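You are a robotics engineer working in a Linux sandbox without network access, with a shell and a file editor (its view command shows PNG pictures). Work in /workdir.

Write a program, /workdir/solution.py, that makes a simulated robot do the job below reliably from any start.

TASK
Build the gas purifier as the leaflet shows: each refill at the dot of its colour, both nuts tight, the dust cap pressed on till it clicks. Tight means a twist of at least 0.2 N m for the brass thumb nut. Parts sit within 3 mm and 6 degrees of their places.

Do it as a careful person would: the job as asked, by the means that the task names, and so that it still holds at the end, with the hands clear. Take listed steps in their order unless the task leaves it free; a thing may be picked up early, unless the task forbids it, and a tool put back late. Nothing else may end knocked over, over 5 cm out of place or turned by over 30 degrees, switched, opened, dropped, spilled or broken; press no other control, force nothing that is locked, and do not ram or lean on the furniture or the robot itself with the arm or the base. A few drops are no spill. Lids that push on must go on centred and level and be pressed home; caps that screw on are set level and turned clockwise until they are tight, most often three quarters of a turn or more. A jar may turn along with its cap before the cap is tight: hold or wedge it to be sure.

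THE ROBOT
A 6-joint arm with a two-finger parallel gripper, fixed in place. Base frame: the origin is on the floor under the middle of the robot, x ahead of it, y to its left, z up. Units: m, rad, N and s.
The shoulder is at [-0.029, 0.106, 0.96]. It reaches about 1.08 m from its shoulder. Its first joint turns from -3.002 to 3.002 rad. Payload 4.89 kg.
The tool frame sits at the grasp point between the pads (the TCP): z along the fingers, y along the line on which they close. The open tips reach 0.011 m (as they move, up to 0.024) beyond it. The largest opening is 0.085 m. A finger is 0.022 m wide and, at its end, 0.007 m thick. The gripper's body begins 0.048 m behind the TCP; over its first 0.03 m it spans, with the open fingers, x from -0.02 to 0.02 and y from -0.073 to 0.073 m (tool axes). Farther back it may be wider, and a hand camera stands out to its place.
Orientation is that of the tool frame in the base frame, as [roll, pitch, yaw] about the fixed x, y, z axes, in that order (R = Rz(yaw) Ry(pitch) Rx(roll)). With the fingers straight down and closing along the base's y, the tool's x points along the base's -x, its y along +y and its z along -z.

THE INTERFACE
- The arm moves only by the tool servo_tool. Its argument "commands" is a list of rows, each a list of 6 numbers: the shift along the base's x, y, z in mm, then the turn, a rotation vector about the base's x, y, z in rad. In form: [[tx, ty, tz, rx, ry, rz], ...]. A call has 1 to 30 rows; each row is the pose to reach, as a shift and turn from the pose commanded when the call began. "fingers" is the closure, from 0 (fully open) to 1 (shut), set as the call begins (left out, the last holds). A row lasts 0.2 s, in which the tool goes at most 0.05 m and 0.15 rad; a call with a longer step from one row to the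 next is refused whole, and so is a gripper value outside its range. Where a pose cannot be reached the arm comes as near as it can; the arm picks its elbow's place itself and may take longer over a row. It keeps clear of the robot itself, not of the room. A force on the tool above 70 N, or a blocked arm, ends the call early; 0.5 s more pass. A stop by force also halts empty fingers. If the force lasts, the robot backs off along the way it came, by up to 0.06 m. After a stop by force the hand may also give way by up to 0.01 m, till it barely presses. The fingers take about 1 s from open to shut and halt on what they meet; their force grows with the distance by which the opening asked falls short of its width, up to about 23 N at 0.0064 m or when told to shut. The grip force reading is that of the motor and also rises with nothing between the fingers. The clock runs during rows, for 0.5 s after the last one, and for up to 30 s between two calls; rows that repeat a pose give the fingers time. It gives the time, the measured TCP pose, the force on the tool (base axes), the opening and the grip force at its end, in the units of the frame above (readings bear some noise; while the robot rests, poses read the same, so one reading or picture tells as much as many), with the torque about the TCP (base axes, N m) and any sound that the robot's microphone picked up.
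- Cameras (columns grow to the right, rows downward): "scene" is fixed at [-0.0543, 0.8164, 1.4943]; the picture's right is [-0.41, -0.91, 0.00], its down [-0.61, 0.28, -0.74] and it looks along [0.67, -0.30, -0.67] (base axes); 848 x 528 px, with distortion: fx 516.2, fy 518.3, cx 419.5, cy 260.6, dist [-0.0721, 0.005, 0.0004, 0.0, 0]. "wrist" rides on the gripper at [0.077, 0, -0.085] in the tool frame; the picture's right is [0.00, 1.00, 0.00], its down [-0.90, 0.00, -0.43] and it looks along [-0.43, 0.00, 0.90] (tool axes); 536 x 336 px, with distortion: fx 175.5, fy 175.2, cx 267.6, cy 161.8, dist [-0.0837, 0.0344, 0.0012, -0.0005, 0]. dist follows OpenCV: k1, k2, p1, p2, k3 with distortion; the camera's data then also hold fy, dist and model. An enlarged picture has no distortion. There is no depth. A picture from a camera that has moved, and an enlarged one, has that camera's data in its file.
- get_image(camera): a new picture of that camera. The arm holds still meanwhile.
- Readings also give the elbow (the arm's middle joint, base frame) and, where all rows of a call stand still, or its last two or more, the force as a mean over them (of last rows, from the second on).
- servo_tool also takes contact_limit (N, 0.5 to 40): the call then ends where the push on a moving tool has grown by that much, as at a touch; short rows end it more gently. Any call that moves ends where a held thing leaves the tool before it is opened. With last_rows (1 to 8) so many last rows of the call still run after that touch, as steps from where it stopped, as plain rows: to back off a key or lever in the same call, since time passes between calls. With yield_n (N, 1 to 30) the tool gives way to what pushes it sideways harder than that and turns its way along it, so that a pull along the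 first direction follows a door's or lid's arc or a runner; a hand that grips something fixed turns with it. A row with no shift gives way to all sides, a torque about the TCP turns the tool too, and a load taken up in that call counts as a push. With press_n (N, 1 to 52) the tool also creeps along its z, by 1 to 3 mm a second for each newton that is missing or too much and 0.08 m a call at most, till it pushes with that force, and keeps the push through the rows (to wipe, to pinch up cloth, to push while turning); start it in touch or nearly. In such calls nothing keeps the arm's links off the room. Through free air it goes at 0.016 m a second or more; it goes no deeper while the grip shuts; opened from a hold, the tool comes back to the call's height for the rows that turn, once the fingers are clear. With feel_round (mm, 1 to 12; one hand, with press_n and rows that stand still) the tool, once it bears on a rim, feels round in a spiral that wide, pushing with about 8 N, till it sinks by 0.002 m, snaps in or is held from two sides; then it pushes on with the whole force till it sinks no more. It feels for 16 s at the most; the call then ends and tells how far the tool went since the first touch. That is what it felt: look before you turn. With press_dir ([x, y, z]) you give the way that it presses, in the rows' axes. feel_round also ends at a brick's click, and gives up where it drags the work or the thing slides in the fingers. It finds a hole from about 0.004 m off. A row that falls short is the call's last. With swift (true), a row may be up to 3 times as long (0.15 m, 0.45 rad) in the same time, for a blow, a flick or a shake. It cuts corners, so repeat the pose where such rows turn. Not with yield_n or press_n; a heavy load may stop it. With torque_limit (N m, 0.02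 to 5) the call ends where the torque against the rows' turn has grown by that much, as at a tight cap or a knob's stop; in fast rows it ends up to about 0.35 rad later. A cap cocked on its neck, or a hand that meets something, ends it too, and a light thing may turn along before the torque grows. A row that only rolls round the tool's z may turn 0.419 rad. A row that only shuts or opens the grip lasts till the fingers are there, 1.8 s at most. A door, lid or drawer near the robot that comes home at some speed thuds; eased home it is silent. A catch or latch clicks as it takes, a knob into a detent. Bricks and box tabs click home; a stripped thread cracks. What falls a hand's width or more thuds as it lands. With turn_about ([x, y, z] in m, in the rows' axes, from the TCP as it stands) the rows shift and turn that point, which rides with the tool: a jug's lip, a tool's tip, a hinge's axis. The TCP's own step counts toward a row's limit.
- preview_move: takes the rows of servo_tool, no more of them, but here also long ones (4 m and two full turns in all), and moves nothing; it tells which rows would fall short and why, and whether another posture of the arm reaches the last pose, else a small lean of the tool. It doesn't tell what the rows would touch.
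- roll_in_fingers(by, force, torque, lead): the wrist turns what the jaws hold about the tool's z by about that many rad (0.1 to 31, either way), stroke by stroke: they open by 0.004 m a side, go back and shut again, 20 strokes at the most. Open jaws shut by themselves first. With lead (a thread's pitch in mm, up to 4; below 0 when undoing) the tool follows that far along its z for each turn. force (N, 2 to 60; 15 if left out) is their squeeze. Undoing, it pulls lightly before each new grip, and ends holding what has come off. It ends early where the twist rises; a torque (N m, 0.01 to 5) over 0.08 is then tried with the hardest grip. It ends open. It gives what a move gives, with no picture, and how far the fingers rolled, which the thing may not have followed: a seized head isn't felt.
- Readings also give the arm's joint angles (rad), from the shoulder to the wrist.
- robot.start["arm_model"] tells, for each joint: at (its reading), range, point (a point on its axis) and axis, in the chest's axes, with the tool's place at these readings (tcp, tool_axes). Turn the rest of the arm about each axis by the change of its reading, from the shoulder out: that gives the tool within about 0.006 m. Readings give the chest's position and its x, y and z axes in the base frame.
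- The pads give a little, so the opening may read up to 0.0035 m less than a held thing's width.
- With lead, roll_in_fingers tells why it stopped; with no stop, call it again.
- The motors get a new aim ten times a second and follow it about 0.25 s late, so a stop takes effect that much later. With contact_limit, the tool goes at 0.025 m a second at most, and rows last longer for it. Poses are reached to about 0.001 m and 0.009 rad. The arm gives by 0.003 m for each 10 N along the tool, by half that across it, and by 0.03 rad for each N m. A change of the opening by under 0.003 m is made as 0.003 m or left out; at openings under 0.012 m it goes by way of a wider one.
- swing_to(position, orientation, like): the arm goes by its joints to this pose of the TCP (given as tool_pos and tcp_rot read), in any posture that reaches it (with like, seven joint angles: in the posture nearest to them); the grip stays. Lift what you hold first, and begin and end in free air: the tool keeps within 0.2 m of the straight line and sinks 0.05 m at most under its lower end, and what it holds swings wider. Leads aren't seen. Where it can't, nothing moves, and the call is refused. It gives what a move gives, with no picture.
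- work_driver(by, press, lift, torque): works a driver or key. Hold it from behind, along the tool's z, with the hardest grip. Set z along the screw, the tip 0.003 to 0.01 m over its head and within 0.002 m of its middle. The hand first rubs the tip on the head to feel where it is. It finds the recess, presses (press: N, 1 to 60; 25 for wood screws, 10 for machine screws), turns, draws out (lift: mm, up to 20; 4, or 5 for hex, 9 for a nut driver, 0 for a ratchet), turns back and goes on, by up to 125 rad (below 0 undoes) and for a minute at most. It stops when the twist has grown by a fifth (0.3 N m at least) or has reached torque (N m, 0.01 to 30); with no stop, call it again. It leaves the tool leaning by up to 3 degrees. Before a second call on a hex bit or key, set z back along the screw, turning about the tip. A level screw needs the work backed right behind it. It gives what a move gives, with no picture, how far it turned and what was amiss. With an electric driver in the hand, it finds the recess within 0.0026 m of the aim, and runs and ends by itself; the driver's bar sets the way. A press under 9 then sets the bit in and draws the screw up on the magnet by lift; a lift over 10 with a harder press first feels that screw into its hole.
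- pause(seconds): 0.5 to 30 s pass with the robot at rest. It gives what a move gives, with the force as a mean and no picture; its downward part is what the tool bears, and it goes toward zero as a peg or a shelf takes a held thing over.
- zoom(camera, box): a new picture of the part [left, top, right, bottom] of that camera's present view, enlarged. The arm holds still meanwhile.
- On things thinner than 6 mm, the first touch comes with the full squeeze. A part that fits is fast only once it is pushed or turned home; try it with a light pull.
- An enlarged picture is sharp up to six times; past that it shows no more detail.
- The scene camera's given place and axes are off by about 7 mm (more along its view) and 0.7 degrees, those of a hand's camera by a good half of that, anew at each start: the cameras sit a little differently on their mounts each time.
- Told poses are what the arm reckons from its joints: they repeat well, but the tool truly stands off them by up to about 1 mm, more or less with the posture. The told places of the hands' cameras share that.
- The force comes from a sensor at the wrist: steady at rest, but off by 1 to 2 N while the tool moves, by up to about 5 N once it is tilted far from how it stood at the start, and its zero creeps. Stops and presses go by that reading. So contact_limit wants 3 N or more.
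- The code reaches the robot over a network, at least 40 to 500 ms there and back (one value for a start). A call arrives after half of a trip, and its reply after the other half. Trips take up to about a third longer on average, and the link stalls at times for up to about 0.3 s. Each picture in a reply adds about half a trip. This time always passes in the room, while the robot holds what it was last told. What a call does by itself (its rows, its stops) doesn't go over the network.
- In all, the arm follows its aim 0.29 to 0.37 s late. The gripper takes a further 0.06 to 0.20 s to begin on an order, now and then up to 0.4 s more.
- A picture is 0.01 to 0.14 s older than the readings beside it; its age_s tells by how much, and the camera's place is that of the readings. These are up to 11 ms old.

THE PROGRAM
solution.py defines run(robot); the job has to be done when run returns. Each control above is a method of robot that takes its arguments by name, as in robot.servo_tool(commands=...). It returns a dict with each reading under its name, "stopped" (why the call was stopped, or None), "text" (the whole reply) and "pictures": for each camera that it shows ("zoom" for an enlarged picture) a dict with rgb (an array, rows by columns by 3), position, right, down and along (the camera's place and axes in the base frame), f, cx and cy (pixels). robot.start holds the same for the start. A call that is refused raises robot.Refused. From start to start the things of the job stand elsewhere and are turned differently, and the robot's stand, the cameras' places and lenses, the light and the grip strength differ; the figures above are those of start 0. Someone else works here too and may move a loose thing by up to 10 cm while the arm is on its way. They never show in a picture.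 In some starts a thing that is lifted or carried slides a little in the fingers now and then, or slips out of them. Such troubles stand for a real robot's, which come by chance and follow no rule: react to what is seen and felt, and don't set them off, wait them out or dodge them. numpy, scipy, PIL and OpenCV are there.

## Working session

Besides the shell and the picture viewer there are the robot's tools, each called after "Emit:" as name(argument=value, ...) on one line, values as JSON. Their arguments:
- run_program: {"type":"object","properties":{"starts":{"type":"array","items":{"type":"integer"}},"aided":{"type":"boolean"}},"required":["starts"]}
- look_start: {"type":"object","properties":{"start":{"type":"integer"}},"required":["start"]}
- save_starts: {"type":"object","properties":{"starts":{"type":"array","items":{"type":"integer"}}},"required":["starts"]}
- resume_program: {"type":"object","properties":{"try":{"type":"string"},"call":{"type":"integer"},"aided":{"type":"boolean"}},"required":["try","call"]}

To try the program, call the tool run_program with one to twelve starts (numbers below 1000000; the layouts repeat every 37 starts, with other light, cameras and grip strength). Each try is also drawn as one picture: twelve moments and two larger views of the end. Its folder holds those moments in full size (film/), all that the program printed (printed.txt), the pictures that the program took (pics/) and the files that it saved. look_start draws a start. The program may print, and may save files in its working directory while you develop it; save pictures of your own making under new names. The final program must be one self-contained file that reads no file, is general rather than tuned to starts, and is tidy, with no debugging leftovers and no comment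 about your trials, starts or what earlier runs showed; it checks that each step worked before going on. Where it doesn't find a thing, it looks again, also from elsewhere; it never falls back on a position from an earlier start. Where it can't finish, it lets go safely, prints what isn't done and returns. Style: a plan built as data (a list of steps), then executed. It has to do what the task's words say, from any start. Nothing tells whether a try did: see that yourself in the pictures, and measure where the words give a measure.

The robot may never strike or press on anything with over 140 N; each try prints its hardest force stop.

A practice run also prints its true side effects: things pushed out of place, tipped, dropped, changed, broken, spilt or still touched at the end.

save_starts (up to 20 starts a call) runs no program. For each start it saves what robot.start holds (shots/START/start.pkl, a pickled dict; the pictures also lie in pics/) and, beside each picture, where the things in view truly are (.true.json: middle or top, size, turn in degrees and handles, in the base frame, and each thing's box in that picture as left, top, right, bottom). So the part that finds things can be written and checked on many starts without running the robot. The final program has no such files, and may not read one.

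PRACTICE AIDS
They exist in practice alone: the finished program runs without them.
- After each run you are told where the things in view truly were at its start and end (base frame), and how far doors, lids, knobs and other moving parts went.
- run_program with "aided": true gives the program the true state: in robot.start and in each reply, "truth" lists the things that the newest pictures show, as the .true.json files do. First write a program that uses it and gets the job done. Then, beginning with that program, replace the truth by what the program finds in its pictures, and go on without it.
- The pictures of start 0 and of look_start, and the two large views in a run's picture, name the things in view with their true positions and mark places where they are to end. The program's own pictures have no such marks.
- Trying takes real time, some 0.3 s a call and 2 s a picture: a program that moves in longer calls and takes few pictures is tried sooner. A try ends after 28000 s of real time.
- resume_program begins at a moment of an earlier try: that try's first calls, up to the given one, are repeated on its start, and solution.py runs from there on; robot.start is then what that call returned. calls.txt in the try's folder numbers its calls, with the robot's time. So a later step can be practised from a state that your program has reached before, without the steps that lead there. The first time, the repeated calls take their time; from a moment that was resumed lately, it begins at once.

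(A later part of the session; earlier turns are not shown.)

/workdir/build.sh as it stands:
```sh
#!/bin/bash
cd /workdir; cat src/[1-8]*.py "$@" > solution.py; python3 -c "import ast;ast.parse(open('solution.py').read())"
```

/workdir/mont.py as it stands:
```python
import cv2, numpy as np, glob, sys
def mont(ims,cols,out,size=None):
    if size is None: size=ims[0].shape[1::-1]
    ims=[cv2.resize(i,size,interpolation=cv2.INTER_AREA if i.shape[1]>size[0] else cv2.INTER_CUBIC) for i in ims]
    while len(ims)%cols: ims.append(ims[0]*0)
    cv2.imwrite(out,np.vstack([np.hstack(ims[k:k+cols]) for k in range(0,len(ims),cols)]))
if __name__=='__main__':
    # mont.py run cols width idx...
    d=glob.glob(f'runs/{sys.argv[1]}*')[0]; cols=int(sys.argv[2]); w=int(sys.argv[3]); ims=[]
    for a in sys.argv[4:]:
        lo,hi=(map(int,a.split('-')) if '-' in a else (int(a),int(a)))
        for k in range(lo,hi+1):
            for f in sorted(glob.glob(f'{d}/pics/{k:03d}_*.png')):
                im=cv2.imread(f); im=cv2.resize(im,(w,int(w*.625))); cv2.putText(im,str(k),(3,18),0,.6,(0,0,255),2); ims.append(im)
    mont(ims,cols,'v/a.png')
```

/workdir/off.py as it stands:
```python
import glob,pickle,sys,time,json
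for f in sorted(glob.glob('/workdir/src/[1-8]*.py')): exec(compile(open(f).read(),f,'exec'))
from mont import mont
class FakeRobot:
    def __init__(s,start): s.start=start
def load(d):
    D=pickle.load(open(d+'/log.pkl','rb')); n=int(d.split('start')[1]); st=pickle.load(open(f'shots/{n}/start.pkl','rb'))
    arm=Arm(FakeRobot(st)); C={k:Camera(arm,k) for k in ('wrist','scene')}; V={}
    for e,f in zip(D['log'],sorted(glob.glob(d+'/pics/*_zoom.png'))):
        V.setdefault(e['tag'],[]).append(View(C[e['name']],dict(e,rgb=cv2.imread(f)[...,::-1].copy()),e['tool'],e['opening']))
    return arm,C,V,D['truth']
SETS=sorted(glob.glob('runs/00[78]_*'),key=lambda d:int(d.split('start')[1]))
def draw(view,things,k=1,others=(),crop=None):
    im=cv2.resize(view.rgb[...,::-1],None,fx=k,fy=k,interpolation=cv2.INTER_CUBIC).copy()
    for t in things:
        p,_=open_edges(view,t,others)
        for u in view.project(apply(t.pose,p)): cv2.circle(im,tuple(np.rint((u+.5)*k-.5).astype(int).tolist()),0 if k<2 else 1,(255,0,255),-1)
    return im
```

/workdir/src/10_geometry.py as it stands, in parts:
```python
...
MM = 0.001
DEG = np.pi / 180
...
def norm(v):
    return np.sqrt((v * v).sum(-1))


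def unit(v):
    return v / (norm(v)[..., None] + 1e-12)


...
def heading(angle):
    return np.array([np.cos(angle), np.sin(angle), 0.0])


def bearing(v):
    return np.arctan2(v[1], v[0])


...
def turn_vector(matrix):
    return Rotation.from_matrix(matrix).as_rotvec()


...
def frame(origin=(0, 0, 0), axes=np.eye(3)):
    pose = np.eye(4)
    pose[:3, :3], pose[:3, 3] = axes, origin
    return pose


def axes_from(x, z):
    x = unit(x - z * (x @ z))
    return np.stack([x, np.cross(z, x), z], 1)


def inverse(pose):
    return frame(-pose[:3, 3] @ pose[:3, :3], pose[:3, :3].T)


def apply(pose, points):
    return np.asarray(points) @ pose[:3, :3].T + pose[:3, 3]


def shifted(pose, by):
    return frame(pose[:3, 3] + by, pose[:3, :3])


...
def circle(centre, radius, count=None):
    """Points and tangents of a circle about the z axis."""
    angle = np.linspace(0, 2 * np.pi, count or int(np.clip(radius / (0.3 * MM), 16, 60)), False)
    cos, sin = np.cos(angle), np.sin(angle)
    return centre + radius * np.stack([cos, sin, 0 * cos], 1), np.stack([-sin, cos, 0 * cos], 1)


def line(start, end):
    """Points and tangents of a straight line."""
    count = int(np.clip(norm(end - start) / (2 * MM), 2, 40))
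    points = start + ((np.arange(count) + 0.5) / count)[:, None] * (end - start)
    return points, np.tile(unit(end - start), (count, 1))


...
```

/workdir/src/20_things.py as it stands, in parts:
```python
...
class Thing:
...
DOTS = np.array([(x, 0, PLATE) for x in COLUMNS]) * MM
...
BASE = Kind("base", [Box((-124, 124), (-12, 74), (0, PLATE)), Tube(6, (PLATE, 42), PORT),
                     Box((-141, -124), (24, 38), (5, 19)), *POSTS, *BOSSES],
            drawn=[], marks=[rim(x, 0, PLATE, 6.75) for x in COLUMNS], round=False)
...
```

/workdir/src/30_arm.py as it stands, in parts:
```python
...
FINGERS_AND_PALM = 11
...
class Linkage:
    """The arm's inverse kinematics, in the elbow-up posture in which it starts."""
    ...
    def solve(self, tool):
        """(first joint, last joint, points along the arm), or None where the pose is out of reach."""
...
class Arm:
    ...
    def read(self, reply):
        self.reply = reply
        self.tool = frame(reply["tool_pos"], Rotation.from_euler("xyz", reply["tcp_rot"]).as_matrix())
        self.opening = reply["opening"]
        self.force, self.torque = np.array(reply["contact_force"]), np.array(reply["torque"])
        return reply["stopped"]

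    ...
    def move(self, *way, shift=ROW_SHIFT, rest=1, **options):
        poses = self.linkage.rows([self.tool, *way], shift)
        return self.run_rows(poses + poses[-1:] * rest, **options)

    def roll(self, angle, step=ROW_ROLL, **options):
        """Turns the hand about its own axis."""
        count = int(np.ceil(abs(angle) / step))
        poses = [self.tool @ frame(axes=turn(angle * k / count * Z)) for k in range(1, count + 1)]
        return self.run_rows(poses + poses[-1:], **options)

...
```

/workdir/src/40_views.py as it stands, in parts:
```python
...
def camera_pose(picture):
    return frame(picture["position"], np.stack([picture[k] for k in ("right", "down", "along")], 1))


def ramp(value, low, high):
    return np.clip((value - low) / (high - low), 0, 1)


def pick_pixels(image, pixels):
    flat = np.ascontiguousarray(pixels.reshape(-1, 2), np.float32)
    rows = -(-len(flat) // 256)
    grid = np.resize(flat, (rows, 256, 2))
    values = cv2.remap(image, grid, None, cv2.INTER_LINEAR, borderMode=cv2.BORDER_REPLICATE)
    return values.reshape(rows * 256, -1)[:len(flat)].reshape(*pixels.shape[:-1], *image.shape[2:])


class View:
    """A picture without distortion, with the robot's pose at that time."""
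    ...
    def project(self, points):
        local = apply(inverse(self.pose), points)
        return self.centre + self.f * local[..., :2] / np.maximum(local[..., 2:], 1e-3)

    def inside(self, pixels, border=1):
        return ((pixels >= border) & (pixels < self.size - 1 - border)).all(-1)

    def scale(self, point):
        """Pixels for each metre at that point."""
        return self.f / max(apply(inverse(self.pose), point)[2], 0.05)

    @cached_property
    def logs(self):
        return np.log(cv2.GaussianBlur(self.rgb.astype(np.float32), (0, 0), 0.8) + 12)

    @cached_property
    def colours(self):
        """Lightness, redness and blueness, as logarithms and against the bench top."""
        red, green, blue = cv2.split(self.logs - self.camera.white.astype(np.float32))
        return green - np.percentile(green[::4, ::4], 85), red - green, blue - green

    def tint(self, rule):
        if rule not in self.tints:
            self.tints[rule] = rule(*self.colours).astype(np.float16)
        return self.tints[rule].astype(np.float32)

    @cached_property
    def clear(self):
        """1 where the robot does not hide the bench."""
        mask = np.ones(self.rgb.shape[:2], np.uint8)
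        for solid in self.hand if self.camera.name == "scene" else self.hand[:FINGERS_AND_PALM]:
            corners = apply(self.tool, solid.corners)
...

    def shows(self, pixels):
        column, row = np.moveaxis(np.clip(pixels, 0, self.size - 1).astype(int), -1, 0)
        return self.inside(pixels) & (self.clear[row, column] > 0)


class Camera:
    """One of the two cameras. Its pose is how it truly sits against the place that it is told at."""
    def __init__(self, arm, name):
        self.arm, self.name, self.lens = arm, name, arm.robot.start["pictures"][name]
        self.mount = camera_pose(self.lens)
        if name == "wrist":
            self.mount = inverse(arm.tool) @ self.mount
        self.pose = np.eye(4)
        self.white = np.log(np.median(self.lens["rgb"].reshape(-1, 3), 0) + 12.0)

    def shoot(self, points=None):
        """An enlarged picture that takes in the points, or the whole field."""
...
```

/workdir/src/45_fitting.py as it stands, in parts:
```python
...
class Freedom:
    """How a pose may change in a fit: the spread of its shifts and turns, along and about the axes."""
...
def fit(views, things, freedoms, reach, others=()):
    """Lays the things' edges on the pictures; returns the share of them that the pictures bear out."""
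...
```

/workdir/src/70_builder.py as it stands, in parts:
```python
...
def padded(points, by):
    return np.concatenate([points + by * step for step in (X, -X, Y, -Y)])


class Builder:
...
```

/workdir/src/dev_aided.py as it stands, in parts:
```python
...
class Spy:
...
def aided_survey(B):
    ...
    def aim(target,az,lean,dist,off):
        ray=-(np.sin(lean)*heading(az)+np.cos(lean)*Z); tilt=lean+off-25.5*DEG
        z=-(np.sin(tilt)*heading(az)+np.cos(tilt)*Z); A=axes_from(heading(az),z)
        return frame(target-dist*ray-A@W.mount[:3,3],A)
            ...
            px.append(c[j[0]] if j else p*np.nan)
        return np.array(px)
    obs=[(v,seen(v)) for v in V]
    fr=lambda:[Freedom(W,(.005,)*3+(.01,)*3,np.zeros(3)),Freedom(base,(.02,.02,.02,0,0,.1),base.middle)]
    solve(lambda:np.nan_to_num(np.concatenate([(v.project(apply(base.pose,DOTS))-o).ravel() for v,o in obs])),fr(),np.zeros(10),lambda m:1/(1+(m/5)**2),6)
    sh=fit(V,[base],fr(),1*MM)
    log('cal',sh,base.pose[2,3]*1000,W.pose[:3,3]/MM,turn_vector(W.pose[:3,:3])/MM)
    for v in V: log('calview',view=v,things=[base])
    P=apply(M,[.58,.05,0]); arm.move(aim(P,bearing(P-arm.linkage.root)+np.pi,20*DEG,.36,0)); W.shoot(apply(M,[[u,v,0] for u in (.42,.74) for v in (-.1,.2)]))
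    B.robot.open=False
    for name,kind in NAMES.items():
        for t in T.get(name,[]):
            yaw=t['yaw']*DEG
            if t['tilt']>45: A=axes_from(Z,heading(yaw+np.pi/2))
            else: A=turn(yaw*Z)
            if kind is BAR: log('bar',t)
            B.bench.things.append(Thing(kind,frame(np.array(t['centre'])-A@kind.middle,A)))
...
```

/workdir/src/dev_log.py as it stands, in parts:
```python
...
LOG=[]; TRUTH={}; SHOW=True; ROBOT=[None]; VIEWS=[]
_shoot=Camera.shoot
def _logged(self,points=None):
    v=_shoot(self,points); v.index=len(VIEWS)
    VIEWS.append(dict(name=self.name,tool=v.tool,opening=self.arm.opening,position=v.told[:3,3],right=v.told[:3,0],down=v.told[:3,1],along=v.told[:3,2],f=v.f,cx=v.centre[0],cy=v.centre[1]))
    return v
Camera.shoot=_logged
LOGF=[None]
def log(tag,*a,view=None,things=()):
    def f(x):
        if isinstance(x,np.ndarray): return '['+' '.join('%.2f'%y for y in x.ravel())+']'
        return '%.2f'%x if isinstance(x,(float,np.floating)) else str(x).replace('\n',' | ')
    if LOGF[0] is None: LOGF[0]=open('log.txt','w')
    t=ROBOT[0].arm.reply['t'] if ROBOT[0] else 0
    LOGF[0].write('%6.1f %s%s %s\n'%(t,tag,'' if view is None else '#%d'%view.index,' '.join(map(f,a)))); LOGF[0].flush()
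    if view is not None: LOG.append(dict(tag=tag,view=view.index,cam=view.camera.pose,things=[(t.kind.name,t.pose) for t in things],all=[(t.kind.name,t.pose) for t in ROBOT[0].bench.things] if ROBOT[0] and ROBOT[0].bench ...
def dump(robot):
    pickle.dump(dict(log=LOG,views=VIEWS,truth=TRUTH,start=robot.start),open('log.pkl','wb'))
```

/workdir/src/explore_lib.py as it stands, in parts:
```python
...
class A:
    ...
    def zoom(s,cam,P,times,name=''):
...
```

Emit:
run_program(starts=[0,1,2,4], aided=true)

```text
start 0: the program ran to its end; ended at 18 s after 12 calls; force stops 0; side effects: none; picture: runs/009_start0/film.png
truly, at the start (base frame, m): purifier base middle [0.662, 0.518, 0.838], turned 160.0 degrees; red seal ring middle [0.316, 0.699, 0.768], turned -48.0 degrees; bronze frit middle [0.368, 0.745, 0.768], turned -48.0 degrees; blue moisture refill middle [0.569, 0.732, 0.794], turned -38.0 degrees; clear sleeve middle [0.893, 0.386, 0.809], turned 33.0 degrees; sleeve head middle [0.779, 0.374, 0.772], turned 81.0 degrees; red seal ring middle [0.366, 0.643, 0.768], turned -48.0 degrees; bronze frit middle [0.418, 0.689, 0.768], turned -48.0 degrees; green oxygen refill middle [0.494, 0.809, 0.794], turned -31.0 degrees; clear sleeve middle [0.989, 0.42, 0.801], turned 163.0 degrees; sleeve head middle [0.859, 0.308, 0.772], turned -45.0 degrees; red seal ring middle [0.416, 0.587, 0.768], turned -48.0 degrees; bronze frit middle [0.468, 0.634, 0.768], turned -48.0 degrees; black hydrocarbon refill middle [0.517, 0.755, 0.794], turned 144.0 degrees; clear sleeve middle [0.929, 0.48, 0.801], turned -27.0 degrees; sleeve head middle [0.912, 0.255, 0.772], turned -45.0 degrees
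truly, at the end (base frame, m): purifier base middle [0.662, 0.518, 0.838], turned 160.0 degrees; red seal ring middle [0.316, 0.699, 0.768], turned -48.0 degrees; bronze frit middle [0.368, 0.745, 0.768], turned -48.0 degrees; blue moisture refill middle [0.569, 0.732, 0.794], turned -38.0 degrees; clear sleeve middle [0.893, 0.386, 0.809], turned 33.0 degrees; sleeve head middle [0.779, 0.374, 0.772], turned 81.0 degrees; red seal ring middle [0.366, 0.643, 0.768], turned -48.0 degrees; bronze frit middle [0.418, 0.689, 0.768], turned -48.0 degrees; green oxygen refill middle [0.494, 0.809, 0.794], turned -31.0 degrees; clear sleeve middle [0.989, 0.42, 0.801], turned 163.0 degrees; sleeve head middle [0.859, 0.308, 0.772], turned -45.0 degrees; red seal ring middle [0.416, 0.587, 0.768], turned -48.0 degrees; bronze frit middle [0.468, 0.634, 0.768], turned -48.0 degrees; black hydrocarbon refill middle [0.517, 0.755, 0.794], turned 144.0 degrees; clear sleeve middle [0.929, 0.48, 0.801], turned -27.0 degrees; sleeve head middle [0.912, 0.255, 0.772], turned -45.0 degrees
Traceback (most recent call last):
  File "solution.py", line 1072, in run
    part=next(t for t in B.bench.things if t.kind is step.kind and not t.built_in)
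StopIteration

start 1: the program ran to its end; ended at 20 s after 12 calls; force stops 0; side effects: none; picture: runs/009_start1/film.png
truly, at the start (base frame, m): purifier base middle [0.61, 0.444, 0.838], turned 62.0 degrees; red seal ring middle [0.29, 0.66, 0.768], turned -46.0 degrees; bronze frit middle [0.34, 0.709, 0.768], turned -46.0 degrees; blue moisture refill middle [0.527, 0.649, 0.794], turned 17.0 degrees; clear sleeve middle [0.781, 0.565, 0.801], turned -138.0 degrees; sleeve head middle [0.771, 0.325, 0.772], turned -45.0 degrees; red seal ring middle [0.342, 0.606, 0.768], turned -46.0 degrees; bronze frit middle [0.393, 0.655, 0.768], turned -46.0 degrees; green oxygen refill middle [0.463, 0.77, 0.794], turned 170.0 degrees; clear sleeve middle [0.964, 0.375, 0.801], turned -93.0 degrees; sleeve head middle [0.824, 0.272, 0.772], turned -45.0 degrees; red seal ring middle [0.395, 0.552, 0.768], turned -46.0 degrees; bronze frit middle [0.445, 0.601, 0.768], turned -46.0 degrees; black hydrocarbon refill middle [0.48, 0.711, 0.794], turned -70.0 degrees; clear sleeve middle [0.919, 0.302, 0.809], turned 71.0 degrees; sleeve head middle [0.877, 0.219, 0.772], turned -45.0 degrees
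truly, at the end (base frame, m): purifier base middle [0.61, 0.444, 0.838], turned 62.0 degrees; red seal ring middle [0.29, 0.66, 0.768], turned -46.0 degrees; bronze frit middle [0.34, 0.709, 0.768], turned -46.0 degrees; blue moisture refill middle [0.527, 0.649, 0.794], turned 17.0 degrees; clear sleeve middle [0.781, 0.565, 0.801], turned -138.0 degrees; sleeve head middle [0.771, 0.325, 0.772], turned -45.0 degrees; red seal ring middle [0.342, 0.606, 0.768], turned -46.0 degrees; bronze frit middle [0.393, 0.655, 0.768], turned -46.0 degrees; green oxygen refill middle [0.463, 0.77, 0.794], turned 170.0 degrees; clear sleeve middle [0.964, 0.375, 0.801], turned -93.0 degrees; sleeve head middle [0.824, 0.272, 0.772], turned -45.0 degrees; red seal ring middle [0.395, 0.552, 0.768], turned -46.0 degrees; bronze frit middle [0.445, 0.601, 0.768], turned -46.0 degrees; black hydrocarbon refill middle [0.48, 0.711, 0.794], turned -70.0 degrees; clear sleeve middle [0.919, 0.302, 0.809], turned 71.0 degrees; sleeve head middle [0.877, 0.219, 0.772], turned -45.0 degrees
Traceback (most recent call last):
  File "solution.py", line 1072, in run
    part=next(t for t in B.bench.things if t.kind is step.kind and not t.built_in)
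StopIteration

start 2: the program ran to its end; ended at 20 s after 12 calls; force stops 0; side effects: none; picture: runs/009_start2/film.png
truly, at the start (base frame, m): purifier base middle [0.656, 0.51, 0.838], turned -65.0 degrees; red seal ring middle [0.331, 0.699, 0.768], turned -45.0 degrees; bronze frit middle [0.38, 0.749, 0.768], turned -45.0 degrees; blue moisture refill middle [0.55, 0.706, 0.794], turned -45.0 degrees; clear sleeve middle [0.98, 0.431, 0.801], turned -121.0 degrees; sleeve head middle [0.802, 0.398, 0.772], turned -118.0 degrees; red seal ring middle [0.384, 0.646, 0.768], turned -45.0 degrees; bronze frit middle [0.433, 0.695, 0.768], turned -45.0 degrees; green oxygen refill middle [0.468, 0.822, 0.794], turned -36.0 degrees; clear sleeve middle [0.806, 0.541, 0.801], turned 76.0 degrees; sleeve head middle [0.859, 0.308, 0.772], turned -45.0 degrees; red seal ring middle [0.437, 0.593, 0.768], turned -45.0 degrees; bronze frit middle [0.486, 0.642, 0.768], turned -45.0 degrees; black hydrocarbon refill middle [0.509, 0.778, 0.794], turned 168.0 degrees; clear sleeve middle [0.936, 0.32, 0.809], turned -101.0 degrees; sleeve head middle [0.912, 0.255, 0.772], turned -45.0 degrees
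truly, at the end (base frame, m): purifier base middle [0.656, 0.51, 0.838], turned -65.0 degrees; red seal ring middle [0.331, 0.699, 0.768], turned -45.0 degrees; bronze frit middle [0.38, 0.749, 0.768], turned -45.0 degrees; blue moisture refill middle [0.55, 0.706, 0.794], turned -45.0 degrees; clear sleeve middle [0.98, 0.431, 0.801], turned -121.0 degrees; sleeve head middle [0.802, 0.398, 0.772], turned -118.0 degrees; red seal ring middle [0.384, 0.646, 0.768], turned -45.0 degrees; bronze frit middle [0.433, 0.695, 0.768], turned -45.0 degrees; green oxygen refill middle [0.468, 0.822, 0.794], turned -36.0 degrees; clear sleeve middle [0.806, 0.541, 0.801], turned 76.0 degrees; sleeve head middle [0.859, 0.308, 0.772], turned -45.0 degrees; red seal ring middle [0.437, 0.593, 0.768], turned -45.0 degrees; bronze frit middle [0.486, 0.642, 0.768], turned -45.0 degrees; black hydrocarbon refill middle [0.509, 0.778, 0.794], turned 168.0 degrees; clear sleeve middle [0.936, 0.32, 0.809], turned -101.0 degrees; sleeve head middle [0.912, 0.255, 0.772], turned -45.0 degrees
Traceback (most recent call last):
  File "solution.py", line 1072, in run
    part=next(t for t in B.bench.things if t.kind is step.kind and not t.built_in)
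StopIteration

start 4: the program ran to its end; ended at 22 s after 12 calls; force stops 0; side effects: none; picture: runs/009_start4/film.png
truly, at the start (base frame, m): purifier base middle [0.52, 0.537, 0.838], turned 68.0 degrees; red seal ring middle [0.214, 0.728, 0.768], turned -47.0 degrees; bronze frit middle [0.265, 0.776, 0.768], turned -47.0 degrees; blue moisture refill middle [0.472, 0.739, 0.794], turned 176.0 degrees; clear sleeve middle [0.735, 0.592, 0.801], turned 8.0 degrees; sleeve head middle [0.7, 0.396, 0.772], turned -45.0 degrees; red seal ring middle [0.266, 0.673, 0.768], turned -47.0 degrees; bronze frit middle [0.316, 0.722, 0.768], turned -47.0 degrees; green oxygen refill middle [0.29, 0.946, 0.786], turned 86.0 degrees; clear sleeve middle [0.902, 0.39, 0.801], turned 156.0 degrees; sleeve head middle [0.753, 0.343, 0.772], turned -45.0 degrees; red seal ring middle [0.317, 0.619, 0.768], turned -47.0 degrees; bronze frit middle [0.368, 0.667, 0.768], turned -47.0 degrees; black hydrocarbon refill middle [0.426, 0.813, 0.794], turned 161.0 degrees; clear sleeve middle [0.749, 0.481, 0.809], turned 126.0 degrees; sleeve head middle [0.806, 0.29, 0.772], turned -45.0 degrees
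truly, at the end (base frame, m): purifier base middle [0.52, 0.537, 0.838], turned 68.0 degrees; red seal ring middle [0.214, 0.728, 0.768], turned -47.0 degrees; bronze frit middle [0.265, 0.776, 0.768], turned -47.0 degrees; blue moisture refill middle [0.472, 0.739, 0.794], turned 176.0 degrees; clear sleeve middle [0.735, 0.592, 0.801], turned 8.0 degrees; sleeve head middle [0.7, 0.396, 0.772], turned -45.0 degrees; red seal ring middle [0.266, 0.673, 0.768], turned -47.0 degrees; bronze frit middle [0.316, 0.722, 0.768], turned -47.0 degrees; green oxygen refill middle [0.29, 0.946, 0.786], turned 86.0 degrees; clear sleeve middle [0.902, 0.39, 0.801], turned 156.0 degrees; sleeve head middle [0.753, 0.343, 0.772], turned -45.0 degrees; red seal ring middle [0.317, 0.619, 0.768], turned -47.0 degrees; bronze frit middle [0.368, 0.667, 0.768], turned -47.0 degrees; black hydrocarbon refill middle [0.426, 0.813, 0.794], turned 161.0 degrees; clear sleeve middle [0.749, 0.481, 0.809], turned 126.0 degrees; sleeve head middle [0.806, 0.29, 0.772], turned -45.0 degrees
Traceback (most recent call last):
  File "solution.py", line 1072, in run
    part=next(t for t in B.bench.things if t.kind is step.kind and not t.built_in)
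StopIteration
```

```bash
cd /workdir && cat runs/009_start0/log.txt | cut -c1-400; python3 - <<'E'
import pickle,glob,json
D=pickle.load(open('/workdir/runs/009_start0/log.pkl','rb')); print({k:len(v) for k,v in D['truth'].items()})
for f in glob.glob('/workdir/shots/*/pics/*.true.json')[:74]:
    J=json.load(open(f)); J=J if isinstance(J,list) else J.get('things',J)
    n={t['name'] for t in J}
    if n&{'yellow dust cap','teal clamp bar','brass thumb nut'}: print(f[9:],len(J),n&{'yellow dust cap','teal clamp bar','brass thumb nut'})
E
ls runs/009_start0/pics | head -30
```

```text
  15.1 cal 1.00 750.51 [1.18 4.18 -1.78] [-0.83 2.40 -3.15]
  15.1 calview#0 
  15.1 calview#1 
  15.1 calview#2 
  15.1 calview#3 
  15.1 calview#4 
  18.3 things ['base', 'seal ring', 'seal ring', 'seal ring', 'frit', 'frit', 'frit', 'blue refill', 'green refill', 'black refill', 'sleeve', 'sleeve', 'sleeve', 'sleeve head', 'sleeve head', 'sleeve head']
  18.3 ===== dust cap on the port
{'purifier base': 1, 'red seal ring': 3, 'bronze frit': 3, 'blue moisture refill': 1, 'clear sleeve': 3, 'sleeve head': 3, 'green oxygen refill': 1, 'black hydrocarbon refill': 1}
000_scene.json
000_scene.png
000_wrist.json
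000_wrist.png
003_zoom.json
003_zoom.png
005_zoom.json
005_zoom.png
007_zoom.json
007_zoom.png
010_zoom.json
010_zoom.png
012_zoom.json
012_zoom.png
015_zoom.json
015_zoom.png
```

```bash
cd /workdir && python3 - <<'E'
s=open('src/dev_aided.py').read()
s=s.replace("W.shoot(apply(M,[[u,v,0] for u in (.42,.74) for v in (-.1,.2)]))","W.shoot(apply(M,[[u,v,0] for u in (.42,.74) for v in (-.1,.2)])); B.robot.get_image(camera='wrist')\n    P=apply(M,[.6,0,0]); arm.move(aim(P,bearing(P-arm.linkage.root)+np.pi,5*DEG,.3,0)); B.robot.get_image(camera='wrist')")
open('src/dev_aided.py','w').write(s)
E
./build.sh src/dev_log.py src/dev_aided.py
```

```text
(no output)
```

Emit:
run_program(starts=[1], aided=true)

```text
start 1: the program ran to its end; ended at 22 s after 15 calls; force stops 0; side effects: none; picture: runs/010_start1/film.png
truly, at the start (base frame, m): purifier base middle [0.61, 0.444, 0.838], turned 62.0 degrees; red seal ring middle [0.29, 0.66, 0.768], turned -46.0 degrees; bronze frit middle [0.34, 0.709, 0.768], turned -46.0 degrees; blue moisture refill middle [0.527, 0.649, 0.794], turned 17.0 degrees; clear sleeve middle [0.781, 0.565, 0.801], turned -138.0 degrees; sleeve head middle [0.771, 0.325, 0.772], turned -45.0 degrees; red seal ring middle [0.342, 0.606, 0.768], turned -46.0 degrees; bronze frit middle [0.393, 0.655, 0.768], turned -46.0 degrees; green oxygen refill middle [0.463, 0.77, 0.794], turned 170.0 degrees; clear sleeve middle [0.964, 0.375, 0.801], turned -93.0 degrees; sleeve head middle [0.824, 0.272, 0.772], turned -45.0 degrees; red seal ring middle [0.395, 0.552, 0.768], turned -46.0 degrees; bronze frit middle [0.445, 0.601, 0.768], turned -46.0 degrees; black hydrocarbon refill middle [0.48, 0.711, 0.794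], turned -70.0 degrees; clear sleeve middle [0.919, 0.302, 0.809], turned 71.0 degrees; sleeve head middle [0.877, 0.219, 0.772], turned -45.0 degrees
truly, at the end (base frame, m): purifier base middle [0.61, 0.444, 0.838], turned 62.0 degrees; red seal ring middle [0.29, 0.66, 0.768], turned -46.0 degrees; bronze frit middle [0.34, 0.709, 0.768], turned -46.0 degrees; blue moisture refill middle [0.527, 0.649, 0.794], turned 17.0 degrees; clear sleeve middle [0.781, 0.565, 0.801], turned -138.0 degrees; sleeve head middle [0.771, 0.325, 0.772], turned -45.0 degrees; red seal ring middle [0.342, 0.606, 0.768], turned -46.0 degrees; bronze frit middle [0.393, 0.655, 0.768], turned -46.0 degrees; green oxygen refill middle [0.463, 0.77, 0.794], turned 170.0 degrees; clear sleeve middle [0.964, 0.375, 0.801], turned -93.0 degrees; sleeve head middle [0.824, 0.272, 0.772], turned -45.0 degrees; red seal ring middle [0.395, 0.552, 0.768], turned -46.0 degrees; bronze frit middle [0.445, 0.601, 0.768], turned -46.0 degrees; black hydrocarbon refill middle [0.48, 0.711, 0.794], turned -70.0 degrees; clear sleeve middle [0.919, 0.302, 0.809], turned 71.0 degrees; sleeve head middle [0.877, 0.219, 0.772], turned -45.0 degrees
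Traceback (most recent call last):
  File "solution.py", line 1073, in run
    part=next(t for t in B.bench.things if t.kind is step.kind and not t.built_in)
StopIteration
```

```bash
cd /workdir && python3 - <<'E'
import pickle,glob,json
D=pickle.load(open('/workdir/runs/010_start1/log.pkl','rb')); print({k:len(v) for k,v in D['truth'].items()})
E
grep -l "dust cap" -r runs/00[3-6]* | head; grep -n "truth" runs/006_start9/solution.py | head; grep -o ".\{80\}dust cap.\{120\}" runs/006_start9/printed.txt | head -3; ls runs/010_start1/pics | tail -6; python3 mont.py 010_start1 2 536 16-30
```

```text
{'purifier base': 1, 'red seal ring': 3, 'bronze frit': 3, 'blue moisture refill': 1, 'clear sleeve': 3, 'sleeve head': 3, 'green oxygen refill': 1, 'black hydrocarbon refill': 1}
37:        z=dict(r['pictures']['zoom']); z.update(name=name,p=s.p,R=s.R,q=s.last['joint angles'],cam=cam,truth=r.get('truth')); s.log.append(z); return z
49:    for t in robot.start['truth']: T.setdefault(t['name'],[]).append(np.array(t['centre']))
015_zoom.json
015_zoom.png
016_wrist.json
016_wrist.png
018_wrist.json
018_wrist.png
```

View /workdir/v/a.png

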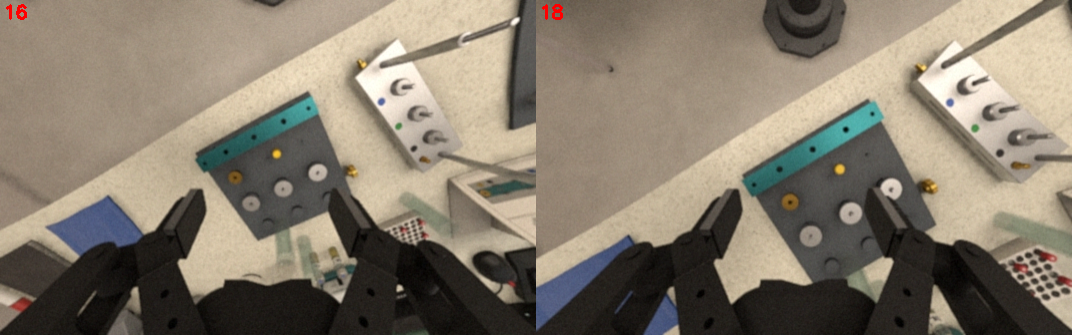

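```bash
cd /workdir && cat > v/spread.py <<'E'
exec(open('off.py').read())
im=np.full((700,1300,3),255,np.uint8); out=[]
col={'red':(0,0,255),'bro':(0,120,200),'blu':(255,0,0),'gre':(0,180,0),'bla':(0,0,0),'cle':(200,200,0),'sle':(128,128,128),'pur':(255,0,255)}
for n in range(37):
    f=glob.glob(f'shots/{n}/**/*scene.true.json',recursive=True)[0]; J=json.load(open(f)); J=J if isinstance(J,list) else J['things']
    st=pickle.load(open(f'shots/{n}/start.pkl','rb')); root=Linkage(st).root
    b=np.array([t for t in J if t['name']=='purifier base'][0]['centre']); v=unit((b-root)*[1,1,0]); M=frame(b,axes_from(np.cross(v,Z),Z))
    R=[np.array(t['centre']) for t in J if t['name']=='red seal ring']
    out.append((n,round(norm((b-root)[:2]),2),round(bearing(apply(inverse(M),R[-1])-apply(inverse(M),R[0]))/DEG),round(st['tool_pos'][2],2)))
    for t in J:
        p=apply(inverse(M),t['centre']); cv2.circle(im,(int(650+p[0]*1000),int(350-p[1]*1000)),4,col.get(t['name'][:3],(0,255,255)),-1)
for k in range(-6,7): cv2.line(im,(650+100*k,0),(650+100*k,700),(220,220,220)); cv2.line(im,(0,350+100*k),(1300,350+100*k),(220,220,220))
cv2.imwrite('v/a.png',cv2.resize(im,None,fx=.7,fy=.7,interpolation=cv2.INTER_AREA)); print(out)
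E
python3 v/spread.py
```

```text
[(0, np.float64(0.79), 1, 1.01), (1, np.float64(0.71), 5, 1.05), (2, np.float64(0.78), 4, 1.05), (3, np.float64(0.67), -2, 1.01), (4, np.float64(0.71), -6, 1.03), (5, np.float64(0.68), -7, 1.07), (6, np.float64(0.74), -4, 1.01), (7, np.float64(0.7), 1, 1.07), (8, np.float64(0.73), 6, 1.07), (9, np.float64(0.76), 1, 1.09), (10, np.float64(0.68), -7, 1.04), (11, np.float64(0.66), -6, 1.01), (12, np.float64(0.56), 12, 1.06), (13, np.float64(0.62), -4, 1.02), (14, np.float64(0.78), 0, 1.01), (15, np.float64(0.62), 8, 1.01), (16, np.float64(0.76), 7, 1.07), (17, np.float64(0.68), 5, 1.06), (18, np.float64(0.72), -3, 1.09), (19, np.float64(0.76), 8, 1.1), (20, np.float64(0.72), 4, 1.08), (21, np.float64(0.71), 3, 1.04), (22, np.float64(0.67), -4, 1.08), (23, np.float64(0.67), 3, 1.06), (24, np.float64(0.72), -8, 1.01), (25, np.float64(0.71), -3, 1.1), (26, np.float64(0.66), 1, 1.09), (27, np.float64(0.77), 4, 1.02), (28, np.float64(0.7), 5, 1.04), (29, np.float64(0.7), 5, 1.02), (30, np.float64(0.76), 8, 1.03), (31, np.float64(0.61), -4, 1.0), (32, np.float64(0.71), 0, 1.01), (33, np.float64(0.72), -10, 1.08), (34, np.float64(0.71), -3, 1.06), (35, np.float64(0.75), 0, 1.07), (36, np.float64(0.68), 1, 1.05)]
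```

View /workdir/v/a.png

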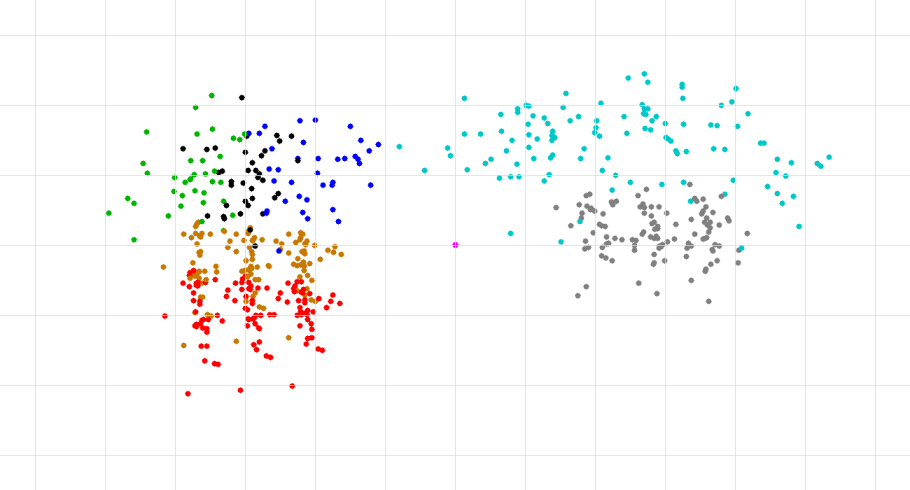

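```bash
cd /workdir && python3 - <<'E'
s=open('src/40_views.py').read()
a=s.index('    @cached_property\n    def clear'); b=s.index('    def shows(')
s=s[:a]+'''    @cached_property
    def clear(self):
        """1 where the fingers do not hide the bench."""
        mask = np.ones(self.rgb.shape[:2], np.uint8)
        for solid in self.hand[:FINGERS_AND_PALM]:
            corners = apply(self.tool, solid.corners)
            corners = corners[apply(inverse(self.pose), corners)[:, 2] > 5 * MM]
            if len(corners) > 2:
                hull = cv2.convexHull(np.clip(self.project(corners), -9999, 9999).astype(np.int32))
                cv2.fillConvexPoly(mask, hull, 0)
        return cv2.erode(mask, np.ones((9, 9), np.uint8))

'''+s[b:]
s=s.replace('''    def inside(self''','''    def rays(self, pixels):
        flat = (pixels - self.centre) / self.f
        return np.concatenate([flat, np.ones_like(flat[..., :1])], -1) @ self.pose[:3, :3].T

    def inside(self''')
a=s.index('        self.white = np.log(np.median'); 
s=s[:a]+'''        self.balance(self.lens["rgb"])

    def balance(self, *pictures):
        """Takes the bright part of these pictures, which is the bench top, for white."""
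        pixels = np.concatenate([rgb[::3, ::3].reshape(-1, 3) for rgb in pictures])
        self.white = np.log(np.median(pixels[pixels[:, 1] >= np.percentile(pixels[:, 1], 70)], 0) + 12.0)

    def shoot(self, points):
        """An enlarged picture that takes in the points."""
        told = self.arm.tool @ self.mount if self.name == "wrist" else self.mount
        local = apply(inverse(told @ self.pose), points)
        flat = local[:, :2] / np.maximum(local[:, 2:], 0.3 * norm(local)[:, None])
        square = np.minimum((flat ** 2).sum(1, keepdims=True), 2)
        flat *= 1 + self.lens["dist"][0] * square + self.lens["dist"][1] * square ** 2
        pixels = np.clip(flat * self.lens["f"] + [self.lens["cx"], self.lens["cy"]], 0, self.size)
        low, high = pixels.min(0), pixels.max(0)
        return self.crop((low + high) / 2 / self.size, ((high - low) / self.size).max())

    def crop(self, middle, share):
        """An enlarged picture of that share of the field's width."""
        half = self.size * np.clip(share, 1 / 6, 0.98) / 2
        middle = np.clip(middle * self.size, half, self.size - half)
        box = np.rint(np.r_[middle - half, middle + half]).astype(int).tolist()
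        return View(self, self.arm.robot.zoom(camera=self.name, box=box)["pictures"]["zoom"],
                    self.arm.tool, self.arm.opening)

    def tool_for(self, eye, side, tilt):
        """The tool's pose with the hand's camera at the eye and on that side, the fingers tilted away from it."""
        axes = axes_from(heading(side), -np.sin(tilt) * heading(side) - np.cos(tilt) * Z)
        return frame(eye - axes @ self.mount[:3, 3], axes)
'''
s=s.replace("        self.mount = camera_pose(self.lens)\n","        self.mount, self.size = camera_pose(self.lens), np.array(self.lens[\"rgb\"].shape[1::-1])\n")
open('src/40_views.py','w').write(s)
s=open('src/dev_log.py').read()
s=s.replace("_shoot=Camera.shoot","_shoot=Camera.crop").replace("def _logged(self,points=None):\n    v=_shoot(self,points)","def _logged(self,*a):\n    v=_shoot(self,*a)").replace("Camera.shoot=_logged","Camera.crop=_logged")
open('src/dev_log.py','w').write(s)
E
cat > src/60_finding.py <<'E'


# ---------------------------------------------------------------------------------------------
# Finding things in pictures
# ---------------------------------------------------------------------------------------------

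def blue_tint(light, red, blue):
    return ramp(blue - red, 0.3, 0.7) * ramp(blue, 0.15, 0.4)


def green_tint(light, red, blue):
    return ramp(-red, 0.15, 0.4) * ramp(-blue, 0.0, 0.2)


def blobs(view, rule):
    """The middles of the patches of a tint."""
    _, _, sizes, middles = cv2.connectedComponentsWithStats((view.tint(rule) > 0.4).astype(np.uint8))
    return middles[1:][sizes[1:, cv2.CC_STAT_AREA] >= 10]


def dots_shown(view, pose):
    """How plainly the view shows each of the base's three dots, from 0 to 1."""
    rings = np.stack([circle(np.zeros(3), radius * MM, 12)[0] for radius in (3.5, 10.5)])
    pixels = view.project(apply(pose, DOTS[:, None, None] + rings))
    images = view.tint(blue_tint), view.tint(green_tint), -view.colours[0] / 0.7
    steps = [np.subtract(*np.median(pick_pixels(image, dot), 1)) for image, dot in zip(images, pixels)]
    return np.clip(steps, 0, 1) * view.shows(pixels[:, 0]).all(1)


def sight_base(view):
    """The base's pose by its row of dots, whose spacing tells how far off they are; None if not in view."""
    best, found = 0.4, None
    for blue in view.rays(blobs(view, blue_tint)):
        for green in view.rays(blobs(view, green_tint)):
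            if max(blue[2], green[2]) > -0.2:
                continue
            step = green / -green[2] - blue / -blue[2]
            drop = norm(DOTS[1] - DOTS[0]) / (norm(step) + 1e-9)
            pose = frame(view.eye + drop * green / -green[2] - DOTS[1], axes_from(step, Z))
            if 0.6 < pose[2, 3] < 0.9 and dots_shown(view, pose).min() > best:
                best, found = dots_shown(view, pose).min(), pose
    return found
E
cat > src/dev_survey.py <<'E'

def survey(B):
    arm,W,S=B.arm,B.wrist,B.scene
    for m,sh in [((.5,.5),1),((.5,.5),.5)]+[((x,y),.5) for y in (.5,.75,.25) for x in (.25,.75,.5) if (x,y)!=(.5,.5)]:
        v=S.crop(np.array(m),sh); pose=sight_base(v); log('sight',pose is not None,view=v)
        if pose is not None: break
    base=B.base=Thing(BASE,pose)
    G=apply(pose,DOTS[1]); home=bearing(G-arm.linkage.root)+np.pi; V=[]
    def top(a): return frame(G+[0,0,.24],axes_from(heading(home+a*DEG),-Z))
    def lean(a,l): return W.tool_for(G+.36*(np.sin(l*DEG)*heading(home+a*DEG)+np.cos(l*DEG)*Z),home+a*DEG,(l-25)*DEG)
    arm.move(shifted(arm.tool,max(top(0)[2,3]-arm.tool[2,3],0)*Z),rest=0)
    seen=[]
    for k,tool in enumerate((top(110),top(0),top(-110),lean(-60,40),lean(40,-2))):
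        if k in (1,2): arm.roll(110*DEG)
        else: arm.move(tool,rest=2)
        if k==0:
            v=W.shoot(padded(apply(base.pose,DOTS),.09)); W.balance(v.rgb); base.pose=sight_base(v); log('first',base.pose[:3,3]*1000,(base.pose-pose)[:3,3]*1000,view=v)
        v=W.shoot(padded(apply(base.pose,DOTS),.025)); p=sight_base(v); log('calview',p is not None,view=v)
        V.append(v)
        if p is not None: seen.append((v,v.project(apply(p,DOTS[:2]))))
    fr=lambda:[Freedom(W,(.005,)*3+(.01,)*3,np.zeros(3)),Freedom(base,(.02,.02,.02,0,0,.1),base.middle)]
    solve(lambda:np.concatenate([(v.project(apply(base.pose,DOTS[:2]))-o).ravel() for v,o in seen]),fr(),np.zeros(10),lambda m:1/(1+(m/5)**2),6)
    sh=fit(V,[base],fr(),1.5*MM)
    log('cal',sh,base.pose[2,3]*1000,W.pose[:3,3]/MM,turn_vector(W.pose[:3,:3])/MM,view=V[0],things=[base])
    c=base.middle; c[2]=base.pose[2,3]; out=unit((c-arm.linkage.root)*[1,1,0]); M=frame(c,axes_from(np.cross(out,Z),Z)); side=bearing(-out)
    for u in np.linspace(-.4,.4,5):
        tool=W.tool_for(apply(M,[u,-.16,.42]),side,0)
        s=arm.move(tool); log('near',s,bool(arm.linkage.solve(tool)),view=W.crop(np.array([.5,.31]),.6))
    for u in np.linspace(.44,-.44,9):
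        tool=W.tool_for(apply(M,[u,-.06,.42]),side,18*DEG)
        s=arm.move(tool); log('far',s,bool(arm.linkage.solve(tool)),view=W.crop(np.array([.5,.38]),.55))
def run(robot):
    B=ROBOT[0]=Builder(robot)
    try: survey(B)
    except Exception as e:
        import traceback; traceback.print_exc()
    dump(robot)
E
./build.sh src/dev_log.py src/dev_survey.py; python3 - <<'E'
exec(open('/workdir/off.py').read())
for d in SETS:
    arm,C,V,T=load(d); C['wrist'].balance(V['cal'][0].rgb)
    print(d[-7:],[ (None if (p:=sight_base(v)) is None else round(float(p[2,3]),3)) for v in V['first']+V['scene']+V['cal']])
E
```

```text
_start6 [0.74, None, 0.75, 0.755, 0.748, 0.749, 0.748, 0.749, 0.748]
_start8 [0.741, 0.751, None, None, 0.746, 0.745, 0.746, None, 0.748]
start11 [0.767, 0.766, 0.767, 0.766, 0.76, 0.759, 0.759, 0.76, 0.758]
start12 [None, None, None, None, 0.76, 0.761, 0.76, 0.759, 0.76]
start13 [0.741, None, 0.748, 0.745, 0.753, 0.752, 0.752, 0.75, 0.755]
start14 [0.77, 0.763, 0.765, 0.766, 0.758, 0.758, 0.758, 0.758, 0.758]
start15 [0.73, None, 0.736, 0.736, 0.744, 0.743, 0.743, 0.744, 0.744]
start21 [0.738, None, 0.739, 0.739, 0.747, 0.747, 0.747, 0.748, 0.747]
start23 [0.77, 0.769, None, 0.766, 0.745, 0.744, 0.744, 0.746, 0.743]
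start24 [None, None, None, 0.764, 0.748, 0.748, 0.748, 0.748, 0.748]
start27 [0.743, None, 0.752, 0.752, 0.754, 0.754, 0.753, 0.753, 0.754]
start29 [0.755, None, 0.756, 0.759, 0.746, 0.746, 0.746, 0.745, 0.747]
start31 [0.732, 0.74, 0.74, 0.739, 0.753, 0.753, 0.753, 0.751, 0.752]
start32 [0.756, None, 0.755, 0.751, 0.748, 0.749, 0.748, 0.751, 0.745]
```

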